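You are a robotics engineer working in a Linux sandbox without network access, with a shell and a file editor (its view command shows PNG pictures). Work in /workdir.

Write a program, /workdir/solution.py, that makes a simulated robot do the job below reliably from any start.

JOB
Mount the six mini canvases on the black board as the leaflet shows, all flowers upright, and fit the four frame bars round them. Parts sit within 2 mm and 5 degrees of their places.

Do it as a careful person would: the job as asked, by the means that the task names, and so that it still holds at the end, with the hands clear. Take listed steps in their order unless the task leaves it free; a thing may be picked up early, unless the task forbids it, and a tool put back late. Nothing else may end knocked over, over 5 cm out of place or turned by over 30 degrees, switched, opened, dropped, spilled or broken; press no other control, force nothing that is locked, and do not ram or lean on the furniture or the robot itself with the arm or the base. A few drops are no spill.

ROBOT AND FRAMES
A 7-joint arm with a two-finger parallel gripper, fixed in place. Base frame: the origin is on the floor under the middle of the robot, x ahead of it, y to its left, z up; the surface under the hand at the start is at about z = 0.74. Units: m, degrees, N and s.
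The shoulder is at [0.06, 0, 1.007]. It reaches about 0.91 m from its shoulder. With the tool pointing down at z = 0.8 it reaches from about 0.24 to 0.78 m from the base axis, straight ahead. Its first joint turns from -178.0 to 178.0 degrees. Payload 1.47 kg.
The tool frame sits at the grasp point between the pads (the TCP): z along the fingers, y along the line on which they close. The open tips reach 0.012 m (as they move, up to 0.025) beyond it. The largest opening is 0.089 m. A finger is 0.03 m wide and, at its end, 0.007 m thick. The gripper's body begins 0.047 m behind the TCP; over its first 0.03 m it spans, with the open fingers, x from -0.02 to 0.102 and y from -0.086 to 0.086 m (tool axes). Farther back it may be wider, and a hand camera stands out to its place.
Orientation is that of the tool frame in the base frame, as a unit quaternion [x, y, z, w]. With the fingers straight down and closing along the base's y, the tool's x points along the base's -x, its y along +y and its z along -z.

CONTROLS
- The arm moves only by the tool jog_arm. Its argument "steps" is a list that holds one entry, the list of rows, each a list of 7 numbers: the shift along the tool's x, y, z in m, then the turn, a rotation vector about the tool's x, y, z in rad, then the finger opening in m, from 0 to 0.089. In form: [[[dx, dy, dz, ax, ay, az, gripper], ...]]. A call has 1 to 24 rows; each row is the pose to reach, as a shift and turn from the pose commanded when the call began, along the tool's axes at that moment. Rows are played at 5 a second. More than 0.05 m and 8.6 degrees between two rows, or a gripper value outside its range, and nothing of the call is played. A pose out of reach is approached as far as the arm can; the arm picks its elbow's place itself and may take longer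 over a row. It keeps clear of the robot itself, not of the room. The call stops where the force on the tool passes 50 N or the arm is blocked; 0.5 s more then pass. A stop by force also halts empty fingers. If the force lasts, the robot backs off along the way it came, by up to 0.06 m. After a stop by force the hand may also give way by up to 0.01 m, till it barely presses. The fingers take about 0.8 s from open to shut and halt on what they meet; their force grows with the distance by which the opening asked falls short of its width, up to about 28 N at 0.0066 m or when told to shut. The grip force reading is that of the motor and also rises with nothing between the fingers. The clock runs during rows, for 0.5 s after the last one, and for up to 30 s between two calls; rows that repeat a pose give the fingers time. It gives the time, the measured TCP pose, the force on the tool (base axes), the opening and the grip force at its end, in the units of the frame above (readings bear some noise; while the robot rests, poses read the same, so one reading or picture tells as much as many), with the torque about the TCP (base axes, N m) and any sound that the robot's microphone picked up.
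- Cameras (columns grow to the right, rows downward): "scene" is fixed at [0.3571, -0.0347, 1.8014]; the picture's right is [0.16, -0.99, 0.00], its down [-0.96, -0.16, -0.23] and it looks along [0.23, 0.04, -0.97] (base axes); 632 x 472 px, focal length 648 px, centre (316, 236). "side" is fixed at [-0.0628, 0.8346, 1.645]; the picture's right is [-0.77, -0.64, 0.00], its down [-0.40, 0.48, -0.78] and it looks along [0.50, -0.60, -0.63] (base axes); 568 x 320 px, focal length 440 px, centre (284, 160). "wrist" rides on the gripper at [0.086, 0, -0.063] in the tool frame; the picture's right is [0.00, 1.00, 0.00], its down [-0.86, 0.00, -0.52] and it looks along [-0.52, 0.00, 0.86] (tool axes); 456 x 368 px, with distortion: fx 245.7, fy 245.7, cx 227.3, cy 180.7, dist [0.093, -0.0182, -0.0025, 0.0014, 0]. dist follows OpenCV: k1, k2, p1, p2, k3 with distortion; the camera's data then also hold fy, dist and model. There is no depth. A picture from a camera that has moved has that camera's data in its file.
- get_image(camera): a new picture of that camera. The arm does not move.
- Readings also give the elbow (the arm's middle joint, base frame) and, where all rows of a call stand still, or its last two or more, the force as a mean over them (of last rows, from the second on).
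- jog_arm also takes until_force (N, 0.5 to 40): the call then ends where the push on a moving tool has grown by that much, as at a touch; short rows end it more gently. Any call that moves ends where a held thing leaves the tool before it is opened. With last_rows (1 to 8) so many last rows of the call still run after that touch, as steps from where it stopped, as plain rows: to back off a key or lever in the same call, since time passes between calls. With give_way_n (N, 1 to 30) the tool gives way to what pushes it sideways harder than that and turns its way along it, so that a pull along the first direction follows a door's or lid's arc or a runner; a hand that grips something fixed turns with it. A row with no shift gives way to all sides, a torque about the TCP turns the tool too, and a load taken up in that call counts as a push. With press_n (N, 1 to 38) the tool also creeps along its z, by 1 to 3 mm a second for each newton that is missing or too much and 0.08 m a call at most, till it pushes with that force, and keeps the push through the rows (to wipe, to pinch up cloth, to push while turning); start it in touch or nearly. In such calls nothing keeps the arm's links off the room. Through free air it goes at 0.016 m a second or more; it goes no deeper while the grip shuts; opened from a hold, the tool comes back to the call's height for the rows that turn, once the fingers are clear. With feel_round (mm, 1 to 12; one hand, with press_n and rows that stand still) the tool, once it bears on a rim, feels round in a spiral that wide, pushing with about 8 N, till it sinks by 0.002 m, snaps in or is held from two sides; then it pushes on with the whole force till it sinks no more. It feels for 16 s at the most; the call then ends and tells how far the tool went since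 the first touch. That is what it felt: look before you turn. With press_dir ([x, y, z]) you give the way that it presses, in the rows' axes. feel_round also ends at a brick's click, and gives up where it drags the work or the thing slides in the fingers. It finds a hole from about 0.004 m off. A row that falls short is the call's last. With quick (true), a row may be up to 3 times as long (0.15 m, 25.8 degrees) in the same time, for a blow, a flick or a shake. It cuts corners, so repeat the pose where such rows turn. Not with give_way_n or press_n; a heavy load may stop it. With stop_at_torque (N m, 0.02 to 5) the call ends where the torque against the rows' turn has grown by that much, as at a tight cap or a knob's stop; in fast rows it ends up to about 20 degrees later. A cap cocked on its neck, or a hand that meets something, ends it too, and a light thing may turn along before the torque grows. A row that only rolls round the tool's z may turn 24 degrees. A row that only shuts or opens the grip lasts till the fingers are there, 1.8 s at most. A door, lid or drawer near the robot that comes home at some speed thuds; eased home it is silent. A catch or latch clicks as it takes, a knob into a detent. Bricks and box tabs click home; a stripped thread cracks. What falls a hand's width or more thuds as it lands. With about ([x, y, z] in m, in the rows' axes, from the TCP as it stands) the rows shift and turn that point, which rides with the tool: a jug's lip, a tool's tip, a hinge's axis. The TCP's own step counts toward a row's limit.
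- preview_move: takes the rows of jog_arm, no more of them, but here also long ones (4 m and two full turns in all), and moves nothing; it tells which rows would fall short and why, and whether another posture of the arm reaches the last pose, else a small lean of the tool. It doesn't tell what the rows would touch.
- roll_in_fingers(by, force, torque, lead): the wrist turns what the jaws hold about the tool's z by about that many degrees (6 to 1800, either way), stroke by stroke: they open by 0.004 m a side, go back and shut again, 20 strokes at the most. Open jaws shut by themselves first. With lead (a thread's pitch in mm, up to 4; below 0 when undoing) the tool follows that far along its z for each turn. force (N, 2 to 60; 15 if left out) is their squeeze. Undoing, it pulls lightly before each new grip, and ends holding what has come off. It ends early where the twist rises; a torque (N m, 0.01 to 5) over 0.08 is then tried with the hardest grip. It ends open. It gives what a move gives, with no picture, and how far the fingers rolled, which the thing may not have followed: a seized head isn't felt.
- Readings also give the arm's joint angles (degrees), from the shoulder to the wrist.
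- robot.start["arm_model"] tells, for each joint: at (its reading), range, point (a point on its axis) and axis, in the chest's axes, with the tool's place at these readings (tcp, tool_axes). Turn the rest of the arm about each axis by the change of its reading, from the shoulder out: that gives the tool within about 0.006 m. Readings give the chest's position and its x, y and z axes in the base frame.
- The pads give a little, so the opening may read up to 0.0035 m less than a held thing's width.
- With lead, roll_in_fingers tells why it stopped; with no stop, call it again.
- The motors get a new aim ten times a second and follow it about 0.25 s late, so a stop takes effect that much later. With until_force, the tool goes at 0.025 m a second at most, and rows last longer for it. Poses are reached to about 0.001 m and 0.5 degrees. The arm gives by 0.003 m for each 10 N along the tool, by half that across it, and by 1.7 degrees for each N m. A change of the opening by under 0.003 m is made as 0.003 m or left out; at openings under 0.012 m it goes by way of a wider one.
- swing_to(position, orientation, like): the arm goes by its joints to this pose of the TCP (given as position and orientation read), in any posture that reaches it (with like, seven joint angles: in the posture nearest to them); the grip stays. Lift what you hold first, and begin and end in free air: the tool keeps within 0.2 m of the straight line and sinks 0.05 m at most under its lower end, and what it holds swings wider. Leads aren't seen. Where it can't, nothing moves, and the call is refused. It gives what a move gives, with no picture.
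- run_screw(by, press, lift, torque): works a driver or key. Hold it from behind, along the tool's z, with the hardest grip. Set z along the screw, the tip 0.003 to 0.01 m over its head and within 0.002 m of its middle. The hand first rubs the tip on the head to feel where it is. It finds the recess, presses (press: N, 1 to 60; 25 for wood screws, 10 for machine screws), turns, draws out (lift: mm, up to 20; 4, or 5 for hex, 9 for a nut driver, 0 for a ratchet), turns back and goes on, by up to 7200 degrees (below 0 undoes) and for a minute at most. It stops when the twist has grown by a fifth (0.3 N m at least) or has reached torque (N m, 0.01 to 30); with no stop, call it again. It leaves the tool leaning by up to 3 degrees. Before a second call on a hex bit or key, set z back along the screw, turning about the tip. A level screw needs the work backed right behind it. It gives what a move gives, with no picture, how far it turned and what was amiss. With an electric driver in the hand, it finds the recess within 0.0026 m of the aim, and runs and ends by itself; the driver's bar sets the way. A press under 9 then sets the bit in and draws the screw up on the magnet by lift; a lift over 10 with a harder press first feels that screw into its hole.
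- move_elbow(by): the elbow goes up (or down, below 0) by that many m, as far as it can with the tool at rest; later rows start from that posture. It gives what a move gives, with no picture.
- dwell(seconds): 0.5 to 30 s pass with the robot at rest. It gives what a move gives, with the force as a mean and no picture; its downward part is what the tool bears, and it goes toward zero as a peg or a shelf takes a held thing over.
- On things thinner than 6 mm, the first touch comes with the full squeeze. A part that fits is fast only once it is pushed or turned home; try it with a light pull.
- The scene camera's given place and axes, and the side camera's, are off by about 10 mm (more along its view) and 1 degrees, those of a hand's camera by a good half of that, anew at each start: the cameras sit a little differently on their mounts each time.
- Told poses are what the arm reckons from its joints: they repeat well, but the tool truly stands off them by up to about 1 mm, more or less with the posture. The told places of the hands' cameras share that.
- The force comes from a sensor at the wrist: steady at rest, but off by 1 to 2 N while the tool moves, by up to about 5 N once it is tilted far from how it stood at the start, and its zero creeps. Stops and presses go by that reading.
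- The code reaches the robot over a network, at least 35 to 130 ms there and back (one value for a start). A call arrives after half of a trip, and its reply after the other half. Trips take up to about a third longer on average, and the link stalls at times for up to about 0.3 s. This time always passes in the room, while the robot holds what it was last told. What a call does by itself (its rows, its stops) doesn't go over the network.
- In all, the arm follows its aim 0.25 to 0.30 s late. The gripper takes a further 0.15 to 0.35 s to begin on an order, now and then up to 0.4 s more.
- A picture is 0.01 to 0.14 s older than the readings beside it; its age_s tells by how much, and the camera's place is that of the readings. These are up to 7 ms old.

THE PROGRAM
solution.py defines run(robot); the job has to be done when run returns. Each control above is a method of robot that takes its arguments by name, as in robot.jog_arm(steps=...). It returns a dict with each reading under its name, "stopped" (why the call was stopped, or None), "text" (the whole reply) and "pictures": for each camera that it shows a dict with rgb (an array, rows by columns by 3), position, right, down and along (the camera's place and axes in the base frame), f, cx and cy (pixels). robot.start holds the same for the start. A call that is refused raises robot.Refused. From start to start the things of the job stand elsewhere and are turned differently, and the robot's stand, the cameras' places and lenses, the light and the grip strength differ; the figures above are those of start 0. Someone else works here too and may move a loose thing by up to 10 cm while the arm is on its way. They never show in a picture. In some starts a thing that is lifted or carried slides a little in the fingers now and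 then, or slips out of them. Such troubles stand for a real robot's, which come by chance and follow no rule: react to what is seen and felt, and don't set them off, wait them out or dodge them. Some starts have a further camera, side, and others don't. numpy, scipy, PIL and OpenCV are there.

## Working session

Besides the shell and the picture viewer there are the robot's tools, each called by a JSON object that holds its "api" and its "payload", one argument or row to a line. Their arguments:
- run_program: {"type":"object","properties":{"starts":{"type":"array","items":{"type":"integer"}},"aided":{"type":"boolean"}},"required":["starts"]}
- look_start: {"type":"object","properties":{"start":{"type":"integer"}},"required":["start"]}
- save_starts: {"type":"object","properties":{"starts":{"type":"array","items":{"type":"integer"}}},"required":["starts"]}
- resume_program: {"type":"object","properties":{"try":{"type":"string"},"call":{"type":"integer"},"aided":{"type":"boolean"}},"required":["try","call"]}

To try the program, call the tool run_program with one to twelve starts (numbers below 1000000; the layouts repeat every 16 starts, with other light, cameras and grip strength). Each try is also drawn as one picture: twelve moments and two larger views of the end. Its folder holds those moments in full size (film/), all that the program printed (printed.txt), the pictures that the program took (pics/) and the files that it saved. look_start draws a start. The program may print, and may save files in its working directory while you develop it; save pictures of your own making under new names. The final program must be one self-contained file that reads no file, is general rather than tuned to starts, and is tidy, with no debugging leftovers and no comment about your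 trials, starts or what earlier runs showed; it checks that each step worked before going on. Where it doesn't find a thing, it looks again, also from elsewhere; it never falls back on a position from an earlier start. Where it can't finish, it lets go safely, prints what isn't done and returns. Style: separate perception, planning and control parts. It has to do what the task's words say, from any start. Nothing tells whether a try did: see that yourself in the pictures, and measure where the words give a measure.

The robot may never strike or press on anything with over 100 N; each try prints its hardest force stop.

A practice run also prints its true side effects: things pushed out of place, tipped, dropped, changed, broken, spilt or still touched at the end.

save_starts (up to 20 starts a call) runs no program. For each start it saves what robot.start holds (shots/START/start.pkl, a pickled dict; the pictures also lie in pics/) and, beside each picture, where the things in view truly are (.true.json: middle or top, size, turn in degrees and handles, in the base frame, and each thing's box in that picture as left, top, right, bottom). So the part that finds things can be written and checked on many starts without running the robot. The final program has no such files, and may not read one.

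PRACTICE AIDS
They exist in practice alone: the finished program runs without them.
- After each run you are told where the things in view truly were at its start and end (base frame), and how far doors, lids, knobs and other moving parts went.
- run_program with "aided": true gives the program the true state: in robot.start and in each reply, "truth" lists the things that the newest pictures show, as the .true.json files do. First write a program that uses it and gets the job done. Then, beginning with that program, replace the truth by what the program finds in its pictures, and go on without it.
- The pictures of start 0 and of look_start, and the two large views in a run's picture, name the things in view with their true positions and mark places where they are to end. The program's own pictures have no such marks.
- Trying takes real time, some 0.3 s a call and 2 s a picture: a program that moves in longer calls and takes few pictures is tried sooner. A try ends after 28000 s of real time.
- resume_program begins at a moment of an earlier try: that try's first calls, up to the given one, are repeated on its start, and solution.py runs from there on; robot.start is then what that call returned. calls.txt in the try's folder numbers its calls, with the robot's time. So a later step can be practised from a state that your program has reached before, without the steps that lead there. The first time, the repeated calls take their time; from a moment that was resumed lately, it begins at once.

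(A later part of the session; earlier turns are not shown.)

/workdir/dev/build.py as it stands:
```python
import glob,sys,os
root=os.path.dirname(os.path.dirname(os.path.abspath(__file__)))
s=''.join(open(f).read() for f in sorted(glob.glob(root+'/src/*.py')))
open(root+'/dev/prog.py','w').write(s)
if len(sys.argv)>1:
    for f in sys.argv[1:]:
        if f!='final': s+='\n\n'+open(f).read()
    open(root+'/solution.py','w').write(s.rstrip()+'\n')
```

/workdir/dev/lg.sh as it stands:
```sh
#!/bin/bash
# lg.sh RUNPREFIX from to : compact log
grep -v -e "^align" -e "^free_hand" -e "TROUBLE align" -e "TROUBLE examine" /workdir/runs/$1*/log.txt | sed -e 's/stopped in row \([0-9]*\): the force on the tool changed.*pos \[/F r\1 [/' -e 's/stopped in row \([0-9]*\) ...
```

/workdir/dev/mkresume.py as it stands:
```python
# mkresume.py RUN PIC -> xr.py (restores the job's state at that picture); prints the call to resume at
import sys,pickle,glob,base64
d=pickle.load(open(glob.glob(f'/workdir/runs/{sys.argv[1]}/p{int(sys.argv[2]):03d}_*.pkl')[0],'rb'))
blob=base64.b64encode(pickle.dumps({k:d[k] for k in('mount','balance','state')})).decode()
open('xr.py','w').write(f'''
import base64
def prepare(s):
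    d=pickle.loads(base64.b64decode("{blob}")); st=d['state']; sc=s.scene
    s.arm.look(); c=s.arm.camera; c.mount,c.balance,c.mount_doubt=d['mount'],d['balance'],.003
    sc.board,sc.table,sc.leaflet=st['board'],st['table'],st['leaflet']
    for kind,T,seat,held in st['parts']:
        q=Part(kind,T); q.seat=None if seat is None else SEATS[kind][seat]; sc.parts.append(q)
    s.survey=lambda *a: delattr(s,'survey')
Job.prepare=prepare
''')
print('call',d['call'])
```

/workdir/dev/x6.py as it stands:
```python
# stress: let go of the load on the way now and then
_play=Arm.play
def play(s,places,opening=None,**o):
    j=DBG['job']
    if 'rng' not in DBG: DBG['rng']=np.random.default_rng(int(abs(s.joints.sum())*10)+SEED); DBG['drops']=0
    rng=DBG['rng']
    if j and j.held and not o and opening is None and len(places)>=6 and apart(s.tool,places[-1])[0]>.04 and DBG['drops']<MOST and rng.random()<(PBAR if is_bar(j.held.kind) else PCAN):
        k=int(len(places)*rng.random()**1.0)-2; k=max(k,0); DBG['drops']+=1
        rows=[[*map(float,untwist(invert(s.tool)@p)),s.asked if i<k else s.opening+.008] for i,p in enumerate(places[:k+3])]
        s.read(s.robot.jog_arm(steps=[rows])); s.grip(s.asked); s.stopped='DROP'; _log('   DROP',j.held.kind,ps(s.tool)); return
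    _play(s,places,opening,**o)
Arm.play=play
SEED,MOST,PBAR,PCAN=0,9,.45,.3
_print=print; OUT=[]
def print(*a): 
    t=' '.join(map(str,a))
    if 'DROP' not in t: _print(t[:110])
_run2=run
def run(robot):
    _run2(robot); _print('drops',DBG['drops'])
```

```bash
cd /workdir/dev; W=150 ./lg.sh 022_start6 1 20 | head -24; grep -n -B7 -A8 "TROUBLE insert" ../runs/022_start6/log.txt | cut -c1-150; python3 mkresume.py 021_start11 133; python3 build.py hook.py xr.py
```

```text
inspect call 1 pic 2 teal
examine call 1 pic 2 teal
 -> teal(618.6 112.1 752.2 y-134.9 t172.9) s0.88 [-0.4 -0.9 -0.8 0.1 0.9]
topple call 9 pic 6 teal
pick call 23 pic 13 teal
 -> teal(618.7 112.2 752.3 y-134.9 t172.7) s0.88 [-0.3 -0.8 -0.7 0.1 0.7] open 65.5 w 50.0 pitch 53 cost 0.0 j [ -17. 41. 52. 121. -102. 75. 146.]
 stop 41 F r7 [400.9 35.3 808. ] [0.2 0.1 0.3]
inspect call 45 pic 14 teal
examine call 45 pic 14 teal
swing from [-115. 56. 124. 147. -74. 50. 50.]
 -> teal(400.7 33.6 746.3 y-0.9 t0.1) s0.90 [-0.3 -0.4 -0.7 0.1 0.1]
pick call 53 pic 16 teal
 -> teal(400.9 33.7 746.5 y-0.9 t0.1) s0.90 [-0.1 -0.3 -0.5 0.1 0.1] open 65.5 w 50.0 pitch 0 cost 0.0 j [-18. -3. 24. 155. 3. 27. -85.]
insert call 64 pic 17
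 held sup 0.87 [0.2 0.91 0.78] [ 0.06 -0.01 -0.16] [ 0.5 -1. 0.9 0.5 0. ]
 board sup 0.90 [ 0.37 -0.04 -0.05] [-0.12 -0.12 0.03]
 held sup 0.92 [-0.02 0.19 0.03] [ 0.2 0.02 -0.02] [ 0.5 -0.3 0.8 -0.5 0.2]
 board sup 0.88 [ 0.06 -0. 0.18] [-0. 0.01 0.01]
 at release [-0.37 0.89 1.5 ] F [1.5 0.6 3.7]
 board sup 0.89 [-0.55 -0.16 -0.04] [-0.03 -0.03 0.09]
 confirm teal True [-0. 0.9 2.4] [ 0.3 -0.1 -0.3] [ 0.1 -0.1 1.4 0.2 0.4]
inspect call 79 pic 20 green
examine call 79 pic 20 green
 -> green(724.3 304.9 753.2 y-98.4 t0.3) s0.96 [ 0.3 -0.1 0.2 0.6 0.3]
160-align call 336 pic 73 0.014
161-   held sup 0.99 [0.38 0.15 0.74] [ 0.01 -0.03 -0.07] [-0.4 -0.8  0.2 -0.5 -0.8]
162-   board sup 0.90 [-0.01 -0.11 -0.12] [ 0.05  0.03 -0.01]
163-   stop 344 stopped in row 8: the force on the tool changed by as much as was asked; the commanded pos [688.5  55.1 797.7] [0.1 0.3 0.4]
164-   at release [ 0.75 -0.09  0.18] F [-0.8  0.3  2.9]
165-   board sup 0.93 [ 0.04  0.05 -0.46] [-0.01 -0.02 -0.1 ]
166-   confirm short False [-0.1  0.3  2.2] [-0.  -1.6 -0.2] [-0.3  0.1  1.7  0.1  1.6]
167:  TROUBLE insert the short frame bar does not seem to sit in its place
168-free_hand call 349 pic 75
169-inspect call 351 pic 75 short
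170-examine call 351 pic 75 short
171-  -> short(675.2 54.5 767.9 y-1.0 t1.2) s0.99 [ 0.2 -0.5 -1.1  0.   1.2]
172-   board sup 0.93 [-0.11  0.15 -0.17] [-0.03  0.17  0.08]
173-   confirm short True [ 0.1 -0.  -0.9] [-0.  -0.  -0.3] [-0.1 -0.1 -1.2  0.   0.1]
174-check_board call 355 pic 77
175-find_board_again call 355 pic 77
call 539
```

{"api": "resume_program", "payload": {
  "try": "021_start11",
  "call": 539,
  "aided": true
}}

```text
start 11: the program ran to its end; ended at 1345 s after 330 calls; force stops 0; side effects: none; picture: runs/023_start11/film.png
truly, at the start (base frame, m): backing board middle [0.615, -0.04, 0.753], turned -90.0 degrees; blue mini canvas middle [0.641, 0.241, 0.753], turned -17.0 degrees; teal mini canvas middle [0.594, 0.136, 0.753], turned -14.0 degrees; green mini canvas middle [0.655, 0.32, 0.753], turned -92.0 degrees; yellow mini canvas middle [0.555, 0.24, 0.753], turned -90.0 degrees; orange mini canvas middle [0.565, 0.319, 0.753], turned 178.0 degrees; pink mini canvas middle [0.715, 0.145, 0.752], turned 154.0 degrees; long frame bar middle [0.523, -0.203, 0.761], turned 171.0 degrees; short frame bar middle [0.613, -0.272, 0.761], turned -178.0 degrees; long frame bar middle [0.615, -0.322, 0.761], turned 2.0 degrees; short frame bar middle [0.694, -0.367, 0.761], turned 172.0 degrees; frame bar board middle [0.614, -0.297, 0.743], turned -88.0 degrees
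truly, at the end (base frame, m): backing board middle [0.615, -0.04, 0.753], turned -90.0 degrees; blue mini canvas middle [0.658, 0.026, 0.765], turned -90.0 degrees; teal mini canvas middle [0.658, -0.039, 0.765], turned -90.0 degrees; green mini canvas middle [0.658, -0.106, 0.765], turned -90.0 degrees; yellow mini canvas middle [0.572, -0.106, 0.765], turned -91.0 degrees; orange mini canvas middle [0.572, -0.04, 0.765], turned -90.0 degrees; pink mini canvas middle [0.572, 0.026, 0.765], turned -90.0 degrees; long frame bar middle [0.517, -0.04, 0.769], turned 90.0 degrees; short frame bar middle [0.616, -0.151, 0.769], turned 180.0 degrees; long frame bar middle [0.713, -0.039, 0.769], turned -90.0 degrees; short frame bar middle [0.615, 0.071, 0.769], turned 0.0 degrees; frame bar board middle [0.614, -0.297, 0.743], turned -88.0 degrees; float frame leaflet middle [0.881, -0.069, 0.873], turned -90.0 degrees; mini canvas board middle [0.605, 0.24, 0.743], turned -90.0 degrees
Trying again: the arm fell short (stopped in row 6: the held thing left the tool).
Done: the six canvases and the four frame bars sit in their places.
pics 100 cpu 29
```

```bash
cd /workdir/dev; sed -i 's/^SEED,MOST,PBAR,PCAN=.*/SEED,MOST,PBAR,PCAN=1,12,.45,.4/' x6.py; python3 build.py hook.py x6.py
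```

```text
(no output)
```

{"api": "run_program", "payload": {
  "starts": [0,3,5,7,10,14],
  "aided": true
}}

```text
start 0: the program ran to its end; ended at 924 s after 626 calls; force stops 0; side effects: none; picture: runs/024_start0/film.png
truly, at the start (base frame, m): backing board middle [0.604, 0.009, 0.753], turned -176.0 degrees; blue mini canvas middle [0.66, 0.301, 0.753], turned -88.0 degrees; teal mini canvas middle [0.516, 0.218, 0.753], turned -87.0 degrees; green mini canvas middle [0.657, 0.381, 0.753], turned -90.0 degrees; yellow mini canvas middle [0.551, 0.297, 0.753], turned -112.0 degrees; orange mini canvas middle [0.557, 0.378, 0.753], turned 90.0 degrees; pink mini canvas middle [0.699, 0.209, 0.753], turned -156.0 degrees; long frame bar middle [0.575, -0.179, 0.761], turned -176.0 degrees; short frame bar middle [0.606, -0.21, 0.761], turned -177.0 degrees; long frame bar middle [0.608, -0.26, 0.761], turned 3.0 degrees; short frame bar middle [0.593, -0.343, 0.76], turned -161.0 degrees; frame bar board middle [0.607, -0.235, 0.743], turned -87.0 degrees
truly, at the end (base frame, m): backing board middle [0.604, 0.009, 0.753], turned -176.0 degrees; blue mini canvas middle [0.674, -0.029, 0.765], turned -176.0 degrees; teal mini canvas middle [0.608, -0.035, 0.765], turned -176.0 degrees; green mini canvas middle [0.542, -0.039, 0.765], turned -176.0 degrees; yellow mini canvas middle [0.535, 0.047, 0.765], turned -176.0 degrees; orange mini canvas middle [0.601, 0.052, 0.765], turned -176.0 degrees; pink mini canvas middle [0.667, 0.057, 0.765], turned -176.0 degrees; long frame bar middle [0.612, -0.089, 0.769], turned -176.0 degrees; short frame bar middle [0.494, 0.001, 0.769], turned 94.0 degrees; long frame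 bar middle [0.597, 0.107, 0.769], turned 4.0 degrees; short frame bar middle [0.716, 0.016, 0.769], turned -86.0 degrees; frame bar board middle [0.607, -0.235, 0.743], turned -87.0 degrees; float frame leaflet middle [0.882, 0.054, 0.873], turned -91.0 degrees; mini canvas board middle [0.61, 0.299, 0.743], turned -88.0 degrees
Trying again: the yellow canvas is no longer where it was.
Trying again: the arm fell short (stopped in row 1: the held thing left the tool).
Done: the six canvases and the four frame bars sit in their places.
pics 133 cpu 93
drops 8

start 3: the program ran to its end; ended at 1170 s after 752 calls; force stops 0; side effects: none; picture: runs/024_start3/film.png
truly, at the start (base frame, m): backing board middle [0.513, -0.045, 0.753], turned 17.0 degrees; blue mini canvas middle [0.655, 0.24, 0.753], turned -90.0 degrees; teal mini canvas middle [0.547, 0.141, 0.753], turned 106.0 degrees; green mini canvas middle [0.655, 0.32, 0.753], turned -92.0 degrees; yellow mini canvas middle [0.555, 0.24, 0.753], turned -90.0 degrees; orange mini canvas middle [0.537, 0.325, 0.753], turned -149.0 degrees; pink mini canvas middle [0.707, 0.143, 0.752], turned -163.0 degrees; long frame bar middle [0.602, -0.246, 0.761], turned 173.0 degrees; short frame bar middle [0.596, -0.296, 0.761], turned 173.0 degrees; long frame bar middle [0.59, -0.346, 0.761], turned -7.0 degrees; short frame bar middle [0.628, -0.409, 0.761], turned 11.0 degrees; yellow towel middle [0.585, 0.486, 0.762], its own corners [[0.529, 0.53, 0.741], [0.491, 0.446, 0.768], [0.517, 0.419, 0.741], [0.725, 0.424, 0.743]], 28% lying open; mini canvas board middle [0.605, 0.24, 0.743], turned -90.0 degrees
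truly, at the end (base frame, m): backing board middle [0.513, -0.045, 0.753], turned 16.0 degrees; blue mini canvas middle [0.589, -0.068, 0.765], turned -164.0 degrees; teal mini canvas middle [0.525, -0.086, 0.765], turned -164.0 degrees; green mini canvas middle [0.462, -0.105, 0.765], turned -164.0 degrees; yellow mini canvas middle [0.437, -0.022, 0.765], turned -164.0 degrees; orange mini canvas middle [0.501, -0.004, 0.765], turned -164.0 degrees; pink mini canvas middle [0.564, 0.015, 0.765], turned -164.0 degrees; long frame bar middle [0.54, -0.139, 0.769], turned -164.0 degrees; short frame bar middle [0.406, -0.076, 0.769], turned 106.0 degrees; long frame bar middle [0.486, 0.049, 0.769], turned 16.0 degrees; short frame bar middle [0.62, -0.014, 0.769], turned -74.0 degrees; frame bar board middle [0.593, -0.321, 0.743], turned -96.0 degrees; float frame leaflet middle [0.89, -0.039, 0.873], turned -89.0 degrees; mini canvas board middle [0.605, 0.24, 0.743], turned -90.0 degrees
Trying again: the arm fell short (stopped in row 5: the held thing left the tool).
Done: the six canvases and the four frame bars sit in their places.
pics 172 cpu 162
drops 12

start 5: the program ran to its end; ended at 1468 s after 905 calls; force stops 0; side effects: none; picture: runs/024_start5/film.png
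truly, at the start (base frame, m): backing board middle [0.608, 0.002, 0.753], turned -92.0 degrees; blue mini canvas middle [0.655, 0.29, 0.753], turned -90.0 degrees; teal mini canvas middle [0.548, 0.19, 0.753], turned -100.0 degrees; green mini canvas middle [0.655, 0.37, 0.753], turned -92.0 degrees; yellow mini canvas middle [0.464, 0.344, 0.747], turned -175.0 degrees; orange mini canvas middle [0.551, 0.353, 0.753], turned -89.0 degrees; pink mini canvas middle [0.672, 0.18, 0.753], turned -115.0 degrees; long frame bar middle [0.6, -0.191, 0.761], turned 175.0 degrees; short frame bar middle [0.595, -0.24, 0.761], turned 175.0 degrees; long frame bar middle [0.591, -0.29, 0.761], turned -5.0 degrees; short frame bar middle [0.629, -0.347, 0.761], turned -16.0 degrees; mini canvas board middle [0.605, 0.29, 0.743], turned -90.0 degrees
truly, at the end (base frame, m): backing board middle [0.608, 0.002, 0.753], turned -92.0 degrees; blue mini canvas middle [0.652, 0.067, 0.765], turned -92.0 degrees; teal mini canvas middle [0.65, 0.001, 0.765], turned -92.0 degrees; green mini canvas middle [0.649, -0.065, 0.765], turned -92.0 degrees; yellow mini canvas middle [0.563, -0.062, 0.765], turned -91.0 degrees; orange mini canvas middle [0.564, 0.004, 0.765], turned -91.0 degrees; pink mini canvas middle [0.566, 0.069, 0.765], turned -92.0 degrees; long frame bar middle [0.53, 0.376, 0.761], turned -54.0 degrees; short frame bar middle [0.595, -0.24, 0.761], turned 175.0 degrees; long frame bar middle [0.377, 0.274, 0.748], turned 36.0 degrees; short frame bar middle [0.629, -0.347, 0.761], turned -16.0 degrees; yellow towel middle [0.587, 0.536, 0.762], its own corners [[0.529, 0.581, 0.741], [0.491, 0.496, 0.768], [0.519, 0.467, 0.741], [0.726, 0.476, 0.742]],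 28% lying open; mini canvas board middle [0.604, 0.291, 0.743], turned -89.0 degrees
Trying again: the arm fell short (stopped in row 1: the held thing left the tool).
Trying again: the arm fell short (stopped in row 6: the held thing left the tool).
Trying again: the arm fell short (stopped in row 1: the held thing left the tool).
Stopped: the attempts are used up. Not done: long frame bar, long frame bar, short frame bar, short frame bar.
pics 231 cpu 233
drops 12

start 7: the program ran to its end; ended at 1668 s after 999 calls; force stops 1, the hardest at 50 N; side effects: none; picture: runs/024_start7/film.png
truly, at the start (base frame, m): backing board middle [0.658, 0.004, 0.753], turned 86.0 degrees; blue mini canvas middle [0.655, 0.29, 0.753], turned -90.0 degrees; teal mini canvas middle [0.55, 0.184, 0.753], turned -51.0 degrees; green mini canvas middle [0.655, 0.37, 0.753], turned -92.0 degrees; yellow mini canvas middle [0.555, 0.29, 0.753], turned -90.0 degrees; orange mini canvas middle [0.555, 0.37, 0.753], turned 88.0 degrees; pink mini canvas middle [0.661, 0.18, 0.753], turned 104.0 degrees; long frame bar middle [0.594, -0.176, 0.761], turned 179.0 degrees; short frame bar middle [0.593, -0.226, 0.761], turned 179.0 degrees; long frame bar middle [0.592, -0.276, 0.761], turned -1.0 degrees; short frame bar middle [0.591, -0.326, 0.761], turned -1.0 degrees; frame bar board middle [0.593, -0.251, 0.743], turned -91.0 degrees
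truly, at the end (base frame, m): backing board middle [0.658, 0.005, 0.753], turned 86.0 degrees; blue mini canvas middle [0.705, 0.068, 0.765], turned -94.0 degrees; teal mini canvas middle [0.701, 0.002, 0.765], turned -93.0 degrees; green mini canvas middle [0.697, -0.064, 0.765], turned -94.0 degrees; yellow mini canvas middle [0.61, -0.058, 0.765], turned -94.0 degrees; orange mini canvas middle [0.615, 0.008, 0.765], turned -94.0 degrees; pink mini canvas middle [0.62, 0.074, 0.765], turned -94.0 degrees; long frame bar middle [0.755, -0.002, 0.769], turned -94.0 degrees; short frame bar middle [0.65, -0.106, 0.769], turned 176.0 degrees; long frame bar middle [0.56, 0.011, 0.769], turned 86.0 degrees; short frame bar middle [0.665, 0.116, 0.769], turned -3.0 degrees; frame bar board middle [0.592, -0.251, 0.743], turned -91.0 degrees; float frame leaflet middle [0.894, 0.026, 0.873], turned -88.0 degrees; mini canvas board middle [0.605, 0.29, 0.743], turned -90.0 degrees
Trying again: the arm fell short (out of reach).
Done: the six canvases and the four frame bars sit in their places.
pics 258 cpu 361
drops 12

start 10: the program ran to its end; ended at 1565 s after 1022 calls; force stops 0; side effects: none; picture: runs/024_start10/film.png
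truly, at the start (base frame, m): backing board middle [0.68, 0.004, 0.753], turned -177.0 degrees; blue mini canvas middle [0.705, 0.29, 0.753], turned -90.0 degrees; teal mini canvas middle [0.585, 0.201, 0.753], turned -158.0 degrees; green mini canvas middle [0.705, 0.37, 0.753], turned -92.0 degrees; yellow mini canvas middle [0.613, 0.301, 0.753], turned 83.0 degrees; orange mini canvas middle [0.558, 0.384, 0.753], turned 179.0 degrees; pink mini canvas middle [0.662, 0.205, 0.753], turned -5.0 degrees; long frame bar middle [0.659, -0.189, 0.761], turned 179.0 degrees; short frame bar middle [0.658, -0.239, 0.761], turned 179.0 degrees; long frame bar middle [0.657, -0.289, 0.761], turned -1.0 degrees; short frame bar middle [0.657, -0.339, 0.761], turned -1.0 degrees; mini canvas board middle [0.655, 0.29, 0.743], turned -90.0 degrees
truly, at the end (base frame, m): backing board middle [0.653, 0.003, 0.753], turned -175.0 degrees; blue mini canvas middle [0.722, -0.034, 0.765], turned -175.0 degrees; teal mini canvas middle [0.657, -0.039, 0.765], turned -175.0 degrees; green mini canvas middle [0.591, -0.045, 0.765], turned -175.0 degrees; yellow mini canvas middle [0.584, 0.04, 0.765], turned -175.0 degrees; orange mini canvas middle [0.649, 0.046, 0.765], turned -175.0 degrees; pink mini canvas middle [0.716, 0.051, 0.765], turned -175.0 degrees; long frame bar middle [0.662, -0.094, 0.769], turned -175.0 degrees; short frame bar middle [0.543, -0.006, 0.769], turned 95.0 degrees; long frame bar middle [0.645, 0.101, 0.769], turned 5.0 degrees; short frame bar middle [0.764, 0.013, 0.769], turned -85.0 degrees; frame bar board middle [0.658, -0.264, 0.743], turned -91.0 degrees; float frame leaflet middle [0.932, -0.04, 0.873], turned -94.0 degrees; mini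 canvas board middle [0.655, 0.29, 0.743], turned -90.0 degrees
Done: the six canvases and the four frame bars sit in their places.
pics 263 cpu 178
drops 12

start 14: the program ran to its end; ended at 1129 s after 755 calls; force stops 0; side effects: none; picture: runs/024_start14/film.png
truly, at the start (base frame, m): backing board middle [0.582, 0.101, 0.753], turned 168.0 degrees; blue mini canvas middle [0.708, 0.383, 0.753], turned -90.0 degrees; teal mini canvas middle [0.577, 0.296, 0.753], turned -83.0 degrees; green mini canvas middle [0.708, 0.463, 0.753], turned -92.0 degrees; yellow mini canvas middle [0.608, 0.383, 0.753], turned -90.0 degrees; orange mini canvas middle [0.572, 0.467, 0.753], turned -22.0 degrees; pink mini canvas middle [0.709, 0.303, 0.753], turned 92.0 degrees; long frame bar middle [0.646, -0.08, 0.761], turned -177.0 degrees; short frame bar middle [0.668, -0.129, 0.761], turned 7.0 degrees; long frame bar middle [0.651, -0.18, 0.761], turned 3.0 degrees; short frame bar middle [0.654, -0.23, 0.761], turned 3.0 degrees; mini canvas board middle [0.658, 0.383, 0.743], turned -90.0 degrees
truly, at the end (base frame, m): backing board middle [0.581, 0.101, 0.753], turned 168.0 degrees; blue mini canvas middle [0.526, 0.157, 0.765], turned -12.0 degrees; teal mini canvas middle [0.59, 0.143, 0.765], turned -12.0 degrees; green mini canvas middle [0.655, 0.13, 0.765], turned -12.0 degrees; yellow mini canvas middle [0.637, 0.045, 0.765], turned -12.0 degrees; orange mini canvas middle [0.572, 0.059, 0.765], turned -12.0 degrees; pink mini canvas middle [0.507, 0.073, 0.765], turned -12.0 degrees; long frame bar middle [0.56, 0.005, 0.769], turned 168.0 degrees; short frame bar middle [0.473, 0.124, 0.769], turned 78.0 degrees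; long frame bar middle [0.602, 0.197, 0.769], turned -12.0 degrees; short frame bar middle [0.69, 0.078, 0.769], turned -102.0 degrees; frame bar board middle [0.65, -0.155, 0.743], turned -87.0 degrees; float frame leaflet middle [0.94, 0.109, 0.873], turned -91.0 degrees; mini canvas board middle [0.658, 0.383, 0.743], turned -90.0 degrees
Done: the six canvases and the four frame bars sit in their places.
pics 171 cpu 128
drops 12
```

```bash
cd /workdir; ls; ls runs | tail -20; wc -l src/*
```

```text
dev
pics
runs
shots
solution.py
src
start0
view
016_start4
016_start6
017_start2
017_start4
017_start6
018_start6
019_start6
020_start6
021_start11
021_start6
021_start8
021_start9
022_start6
023_start11
024_start0
024_start10
024_start14
024_start3
024_start5
024_start7
  350 src/10_kit.py
  279 src/20_perception.py
  339 src/30_detection.py
  128 src/35_scene.py
  305 src/40_planning.py
   90 src/50_control.py
  450 src/60_job.py
 1941 total
```

```bash
cd /workdir; cat src/60_job.py
```

```text
# ======================================================================================
# The job
# ======================================================================================

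FACING_OUT = (0, -10, 0, 110, 0, 30, 0)
SURVEY_RADII = USUAL, NEAR, FAR = 0.69, 0.48, 0.82
SURVEY_DISTANCE = 0.33
SURVEY_BEARINGS = (-33, -22, -11, 0, 11, 22, 33)
CALIBRATION_VIEWS = ((0, 36), (-80, 24), (-60, -8), (0, -10), (60, -8), (80, 24))
NUDGES = ((0, 0), (0, 0), (0, 1.2), (0, -1.2), (1.2, 0), (-1.2, 0))
MITRE_ROOM = 0.004
MOST_ATTEMPTS = 12


class Job:
    def __init__(self, robot):
        self.arm = Arm(robot)
        self.scene = Scene()
        chest = pose(np.array(robot.start['chest axes']).T, robot.start['chest position'])
        self.planner = Planner(carry(chest, robot.start['arm_model']['point'][1]), self.scene)
        self.held = self.in_tool = self.taken_from = None
        self.overview = []

    # Moving and looking

    def travel(self, goal, opening=None):
        """Takes the hand and its load to a pose in free air."""
        arm = self.arm
        self.keep_posture()
        load = self.held and Load(self.held.shape, self.in_tool)
        way = self.planner.route(arm.tool, arm.joints[6], goal, arm.opening if opening is None else opening, load)
        try:
            arm.move(*way, goal, opening=opening)
        finally:
            self.note_load()

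    def note_load(self):
        if self.held:
            self.held.pose = self.arm.tool @ self.in_tool

    def take_views(self, target, distance, asides=((0, 0, 0),), **options):
        pictures = []
        for aside in asides:
            view = self.planner.view(np.array(target), distance, self.arm.camera.mount, aside, **options)
            if view is not None:
                self.travel(view, None if self.held else WIDE_OPEN)
                pictures.append(self.arm.look())
        return pictures

    def take_pair(self, part, direction):
        """Two close views of a part, apart along a direction; the nearer one first."""
        aside = 0.07 * direction * (1 if direction @ (self.arm.tool - part.pose)[:3, 3] > 0 else -1)
        return self.take_views(part.pose[:3, 3], 0.24 if is_bar(part.kind) else 0.19, [aside, -aside])

    def take_overview(self, radius):
        bearings = sorted(SURVEY_BEARINGS, reverse=bearing(self.arm.tool[:3, 3]) > 0)
        pictures = [picture for angle in bearings for picture in self.take_views(
            carry(turn('z', angle), (radius, 0, self.scene.table)), SURVEY_DISTANCE)]
        self.overview = (self.overview + pictures)[-2 * len(bearings):]
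        return pictures

    def lookout(self):
        return shift(0.5, 0, self.scene.table + 0.27) @ down(0, 38)

    def keep_posture(self):
        """Swings the empty hand back to the lookout if the arm's joints have wandered towards their limits."""
        arm = self.arm
        if not self.held and (np.abs(arm.joints[[0, 2, 4]]).max() > 100 or arm.joints[5] < 0):
            arm.follow([shift(z=max(self.scene.table + 0.16 - arm.tool[2, 3], 0.0)) @ arm.tool])
            arm.follow(self.planner.route(arm.tool, arm.joints[6], self.lookout(), arm.opening))
            self.face_out()

    def face_out(self):
        """Swings the hand to the lookout, its camera outwards; if no way is found, the posture stays."""
        for _ in range(3):
            with contextlib.suppress(Trouble):
                self.arm.swing(self.lookout(), FACING_OUT)
                return
        self.arm.follow(self.planner.route(self.arm.tool, self.arm.joints[6], self.lookout(), self.arm.opening))

    def prepare(self):
        """Turns the hand's camera outwards, finds the leaflet and the board, and calibrates the camera."""
        arm, scene = self.arm, self.scene
        self.face_out()
        pictures = [arm.look()]
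        scene.place_leaflet(find_leaflet(pictures, scene.table))
        for attempt in range(5):
            board = find_board(pictures, BARE_BOARD, scene.table, FREE).pose
            if board is not None and self.calibrate(board):
                return
            pictures = self.take_overview(SURVEY_RADII[attempt % 2])
        raise Trouble('the board was not found')

    def calibrate(self, board):
        scene, camera = self.scene, self.arm.camera
        pictures, sightings = [], []
        for yaw, pitch in CALIBRATION_VIEWS:
            for picture in self.take_views(board[:3, 3], 0.24, yaw=yaw, pitch=pitch):
                seen = find_board([picture], BARE_BOARD, scene.table, FREE, like=heading(board)).pose
                if seen is not None:
                    board = seen
                    pictures.append(picture)
                    sightings.append(invert(picture.eye) @ seen)
        if len(pictures) < 4:
            return False
        mount, board, agrees = calibrate(pictures, sightings)
        if agrees:
            camera.mount, camera.mount_doubt = mount, 0.003
            scene.board = board @ turn('z', 180 * (board[0, 1] < 0))
            scene.table = board[2, 3] - SLAB[2]
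        return agrees

    def survey(self, radius=USUAL):
        """Looks over the whole work place."""
        scene = self.scene
        pictures = self.take_overview(radius)
        scene.locate_board(pictures)
        scene.update(pictures)
        scene.place_leaflet(find_leaflet(pictures, scene.table))

    def find_board_again(self):
        """Looks at the board from above, and from farther off if it isn't where it was."""
        middle = self.scene.board[:3, 3]
        for distance, aside in ((0.28, (0, 0, 0)), (0.36, (0, 0.08, 0)), (0.36, (-0.08, -0.08, 0))):
            pictures = self.take_views(middle, distance, [aside])
            self.note_load()
            if pictures and self.scene.locate_board(pictures):
                return pictures
        raise Trouble('the board is not to be seen')

    def inspect(self, kind):
        """Finds a loose part of a kind and measures it from close by; gives it and the pictures."""
        scene = self.scene
        for attempt in range(6):
            if not scene.loose(kind):
                self.survey(SURVEY_RADII[attempt % 3])
            doubtful = [bar for bar in scene.loose() if is_bar(kind) and is_bar(bar.kind)]
            if scene.loose(kind):
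                part = min(scene.loose(kind), key=self.planner.urgency)
            elif doubtful:
                part = doubtful[attempt % len(doubtful)]
            else:
                continue
            part, pictures = self.examine(part)
            if part and part.kind == kind:
                return part, pictures
        raise Trouble(f'the {part_name(kind)} was not found')

    def examine(self, part):
        """Looks at a part from two sides, or four if in doubt; gives what lies there now, and the pictures."""
        aim, pictures = level(part.pose), []
        for axis in (1, 0):
            pictures += self.take_pair(part, aim[:3, axis])
            if not pictures:
                raise Trouble(f'the {part_name(part.kind)} is out of reach')
            self.scene.update(pictures, part)
            near = [other for other in self.scene.loose() if apart(other.pose, aim)[0] < 0.03
                    and (other.kind == part.kind or is_bar(other.kind) and is_bar(part.kind))]
            if not near:
                return None, pictures
            part = min(near, key=lambda other: apart(other.pose, aim)[0])
            if part.support >= SURE and len(pictures) > 1:
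                break
        return part, pictures

    # Handling

    def pick(self, part, grasp, pictures):
        self.close_on(part, grasp, pictures)
        self.held, self.in_tool, self.taken_from = part, invert(self.arm.tool) @ part.pose, part.pose
        self.arm.move(shift(z=0.02) @ self.arm.tool, pace=0.01)

    def close_on(self, part, grasp, pictures):
        """Checks from just above that the part is still there, feels its way down and grips it."""
        arm = self.arm
        self.travel(part.raised(HOVER) @ part.pose @ grasp.hold, grasp.opening)
        picture = arm.look()
        solids = self.scene.things(without=part)[0]
        found = fit(part.shape, part.pose, pictures + [picture], RESTING, solids)
        if rate(part.shape, found.pose, [picture], solids).support < 0.5 or apart(found.pose, part.pose)[0] > 0.004:
            raise Trouble(f'the {part_name(part.kind)} is no longer where it was')
        part.pose = found.pose
        target = part.pose @ grasp.hold
        arm.move(part.raised(0.026) @ target)
        arm.settle(part.raised(0.026) @ target, 0.0005, 0.3)
        if arm.feel(target, 4):
            arm.bear_down(2)
            if apart(arm.tool, target)[0] > 0.004:
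                raise Trouble(f'something is in the way of the fingers at the {part_name(part.kind)}')
        else:
            arm.settle(target, 0.0005, 0.3)
        arm.grip(grasp.width - 0.01 if grasp.width > 0.025 else 0.0)
        if abs(arm.opening - grasp.width) > 0.004:
            raise Trouble(f'the fingers did not close on the {part_name(part.kind)}')

    def check_load(self):
        """Measures how the part sits in the fingers; gives the picture."""
        part, picture = self.held, self.arm.look()
        self.note_load()
        found = find_held(part, picture)
        if found.support < 0.5 or not self.arm.holds():
            raise Trouble(f'the {part_name(part.kind)} is not in the fingers as it should be')
        part.pose = found.pose
        if not is_bar(part.kind):
            part.pose = right_way_round(part, [picture], NO_SOLIDS)
        self.in_tool = invert(picture.tool) @ part.pose
        return picture

    def release(self, play=LET_GO):
        """Eases the push, opens the fingers a little and takes them straight up."""
        arm = self.arm
        self.note_load()
        arm.play([shift(z=0.0015) @ arm.tool] * 4, arm.opening + 2 * play)
        self.held = None
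        arm.move(shift(z=0.025) @ arm.tool, pace=0.008)

    def seating_pose(self, seat):
        return self.scene.board @ seat @ invert(self.in_tool)

    def hovering_pose(self, seat, height):
        """The tool's pose with its load over a seat; a bar stands off outwards, clear of its neighbours' mitres."""
        return shift(z=height) @ self.seating_pose(seat @ shift(y=MITRE_ROOM * is_bar(self.held.kind)))

    def align(self, seat, height):
        """Brings the held part over its seat, by pictures that show both."""
        arm = self.arm
        for _ in range(5):
            if not self.planner.can_seat(self.seating_pose(seat), arm.opening, self.held):
                raise Trouble(f'the {part_name(self.held.kind)} cannot be put in its place as it is held')
            hover = self.hovering_pose(seat, height)
            if not is_near(arm.tool, hover, 0.035, 25):
                self.travel(self.hovering_pose(seat, max(height, 0.04)))
            else:
                arm.move(hover, hover, pace=0.01)
            if not self.scene.track_board([self.check_load()]):
                self.find_board_again()
            elif is_near(arm.tool, self.hovering_pose(seat, height), 0.003, 2.0):
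                return
        raise Trouble(f'the {part_name(self.held.kind)} did not come to rest over its place')

    def insert(self, seat):
        """Lowers the held part onto its block or dowels; where it meets their top, it tries close by."""
        arm, part = self.arm, self.held
        self.align(seat, 0.04)
        for nudge in NUDGES:
            self.align(seat, 0.014)
            goal = shift(*self.scene.board[:3, :2] @ nudge / 1000) @ self.seating_pose(seat)
            arm.move(shift(z=0.013) @ goal, pace=0.002)
            arm.settle(shift(z=0.013) @ goal)
            arm.feel(shift(z=-0.002) @ goal, 5, pace=0.002)
            arm.bear_down(4)
            if arm.tool[2, 3] < goal[2, 3] + 0.003 and arm.holds():
                break
            arm.move(shift(z=goal[2, 3] + 0.014 - arm.tool[2, 3]) @ arm.tool, pace=0.005)
        else:
            raise Trouble(f'the {part_name(part.kind)} does not go home')
        self.release()
        arm.move(shift(z=0.035) @ arm.tool, shift(z=0.035) @ arm.tool, opening=WIDE_OPEN)
        pictures = [arm.look()]
        part.pose = self.scene.board @ seat
        if not (self.scene.track_board(pictures) and self.scene.confirm(part, pictures)):
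            raise Trouble(f'the {part_name(part.kind)} does not seem to sit in its place')

    def set_down(self, place):
        goal = place @ invert(self.in_tool)
        self.travel(shift(z=0.03) @ goal)
        self.let_down(0.05)

    def let_down(self, depth):
        """Lowers the load until it rests on something, and lets go."""
        if self.arm.feel(shift(z=-depth) @ self.arm.tool, 3):
            self.arm.bear_down(2)
        self.release(0.004)

    def free_hand(self):
        """Puts down whatever the hand holds and takes the hand up, clear of the work."""
        arm = self.arm
        arm.grip(arm.asked)
        self.note_load()
        with contextlib.suppress(Trouble):
            if self.held and arm.holds():
                arm.move(shift(z=0.02) @ arm.tool, pace=0.01)
                self.set_down(self.planner.free_place(self.held, self.overview, invert(self.in_tool), self.taken_from))
        with contextlib.suppress(Trouble):
            if self.held and arm.holds():
                self.let_down(arm.tool[2, 3] - self.scene.table)
        if self.held:
            self.held.pose = shift(z=self.scene.table + 0.015 - self.held.pose[2, 3]) @ self.held.pose
            self.held = None
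        if arm.holds():
            arm.grip(arm.opening + 0.005)
        arm.follow([shift(z=max(self.scene.table + 0.11 - arm.tool[2, 3], 0.0)) @ arm.tool], pace=0.02)

    # The steps

    def mount(self, kind):
        """Takes one step towards having a part of a kind in its place."""
        scene = self.scene
        part, pictures = self.inspect(kind)
        if scene.is_on_board(part) and scene.track_board(pictures) and scene.confirm(part, pictures):
            return
        if not part.is_upright:
            self.topple(part, pictures)
            return
        seats = scene.free_seats(kind)
        grasp, index = self.planner.transfer(part, [scene.board @ seat for seat in seats])
        if grasp is None:
            self.make_room(part, pictures, [scene.board @ seat for seat in seats])
        else:
            self.pick(part, grasp, pictures)
            self.insert(seats[index])

    def make_room(self, part, pictures, places=()):
        """Removes what keeps a part from being taken to one of the places."""
        scene, planner = self.scene, self.planner
        if places and not any(planner.is_within_reach(part.kind, place) for place in places):
            self.pull_board()
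            return
        blockers = min((planner.in_the_way(part, place, 0.015) for place in places), key=len, default=[])
        neighbours = sorted((other for other in scene.loose() if other is not part and other.distance(part) < 0.02),
                            key=part.distance)
        self.take_overview(NEAR)
        for other in blockers + [part] + neighbours:
            if other in scene.parts and planner.transfer(other, planner.free_places(other, self.overview))[0]:
                other, pictures = self.examine(other)
                if other:
                    self.park(other, pictures)
                return
        self.drag(part)

    def drag(self, part):
        """Presses lightly on a part with the shut fingers, and slides it to where it can be gripped."""
        arm, plan = self.arm, part in self.scene.parts and self.planner.drag(part)
        if not plan:
            raise Trouble(f'the {part_name(part.kind)} cannot be taken as it lies')
        tool, slide = plan
        self.travel(shift(z=0.02) @ tool, 0.0)
        arm.settle(shift(z=0.01) @ tool, 0.0005, 0.3)
        if not arm.feel(shift(z=-0.006) @ tool, 2):
            raise Trouble(f'the {part_name(part.kind)} is no longer where it was')
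        arm.bear_down(3, between(arm.tool, slide @ arm.tool, 0.003, 1.0))
        part.pose = slide @ part.pose
        arm.move(shift(z=0.03) @ arm.tool, pace=0.01)

    def park(self, part, pictures):
        places = self.planner.free_places(part, self.overview)
        grasp, index = self.planner.transfer(part, places)
        if grasp is None:
            raise Trouble(f'the {part_name(part.kind)} cannot be moved aside')
        self.pick(part, grasp, pictures)
        self.set_down(places[index])

    def pull_board(self):
        """Slides the board a little nearer, holding it by a mounted canvas."""
        scene, arm = self.scene, self.arm
        pictures = self.find_board_again()
        slide = self.planner.board_pull()
        handles = [part for part in scene.fitted() if slide is not None and not is_bar(part.kind)]
        for part in sorted(handles, key=lambda canvas: apart(canvas.pose, scene.board)[0]):
            grasp, _ = self.planner.transfer(part, [part.pose])
            if grasp:
                self.close_on(part, grasp, pictures)
                arm.move(slide @ arm.tool, slide @ arm.tool, pace=0.003)
                self.release()
                scene.move_board(slide @ scene.board)
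                self.find_board_again()
                return
        raise Trouble('a place on the board is out of reach')

    def look_for_holes(self, bar):
        """Looks at a lying bar's far side, or else its near side, for the dowel holes; says whether it saw one."""
        middle, solids = bar.pose[:3, 3], self.scene.things(without=bar)[0]
        yaw = wrap(2 * (bearing(bar.pose[:3, 2]) - bearing(middle))) / 2
        for pitch, back in ((-15, 0.0), (40, 0.07)):
            aside = carry(turn('z', bearing(middle) + yaw), (-back, 0, 0))
            pictures = self.take_views(middle, 0.17, [aside], yaw=yaw, pitch=pitch)
            if any(darkness is not None for darkness in hole_darkness(bar, pictures, solids)):
                bar.pose = right_way_round(bar, pictures, solids)
                return True
        return False

    def topple(self, part, pictures):
        """Tips a part over: it is leant on one edge, past its balance, and let go.

        A bar's gripped end hangs over the edge of a mat for that, which leaves the lower finger room.
        """
        scene, arm = self.scene, self.arm
        if is_bar(part.kind):
            pivots = [edge @ shift(0.028) for edge in find_mat_edges(self.take_overview(USUAL - 0.07), scene.table)]
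            plan = (lean(part.pose) > 135 or self.look_for_holes(part)) and self.planner.topple(part, pivots)
        else:
            pivots = self.planner.free_spots((0.07, 0.13), self.take_overview(NEAR), scene.things(part)[0])
            plan = self.planner.topple(part, pivots)
        if not plan:
            self.make_room(part, pictures)
            return
        grasp, leaning, fallen = plan
        self.pick(part, grasp, pictures)
        goal = leaning @ invert(self.in_tool)
        self.travel(shift(z=0.02) @ goal)
        arm.settle(shift(z=0.01) @ goal, 0.0005, 0.3)
        arm.feel(shift(z=-0.004) @ goal, 3, pace=0.002)
        arm.bear_down(2.5)
        arm.grip(arm.opening + 0.004)
        self.held, part.pose = None, fallen
        arm.move(arm.tool @ shift(z=-0.03), pace=0.003)
        arm.move(shift(z=0.04) @ arm.tool, pace=0.01)

    def check_board(self):
        """Measures every part on the board once more; says whether all of them sit in their places."""
        scene = self.scene
        self.find_board_again()
        pictures = self.take_views(scene.board[:3, 3], 0.26, [(0, 0.07, 0), (-0.07, 0, 0), (0, -0.07, 0)])
        return scene.track_board(pictures) and all([
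            scene.confirm(part, pictures) or scene.confirm(part, self.take_pair(part, part.pose[:3, 1]))
            for part in scene.fitted()])

    def complete(self, kinds):
        """Mounts these kinds of parts in their order, until a last look shows all of them in their places."""
        attempts = collections.Counter()
        while True:
            kind = next((kind for kind in kinds if self.scene.free_seats(kind)), None)
            stage = (kind, len(self.scene.fitted()))
            if attempts[stage] == MOST_ATTEMPTS:
                raise Trouble('the attempts are used up')
            self.planner.variety = 1.5 * attempts[stage]
            attempts[stage] += 1
            try:
                if kind is not None:
                    self.mount(kind)
                elif self.check_board():
                    return
            except Trouble as trouble:
                print(f'Trying again: {trouble}.')
                self.free_hand()


def run(robot):
    job = Job(robot)
    try:
        job.prepare()
        job.survey()
        job.complete(COLOURS)
        job.complete(KINDS)
        print('Done: the six canvases and the four frame bars sit in their places.')
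    except Trouble as trouble:
        missing = [part_name(kind) for kind in KINDS for _ in job.scene.free_seats(kind)]
        print(f'Stopped: {trouble}. Not done: {", ".join(missing) or "the last check"}.')
        with contextlib.suppress(Trouble):
            job.free_hand()
```

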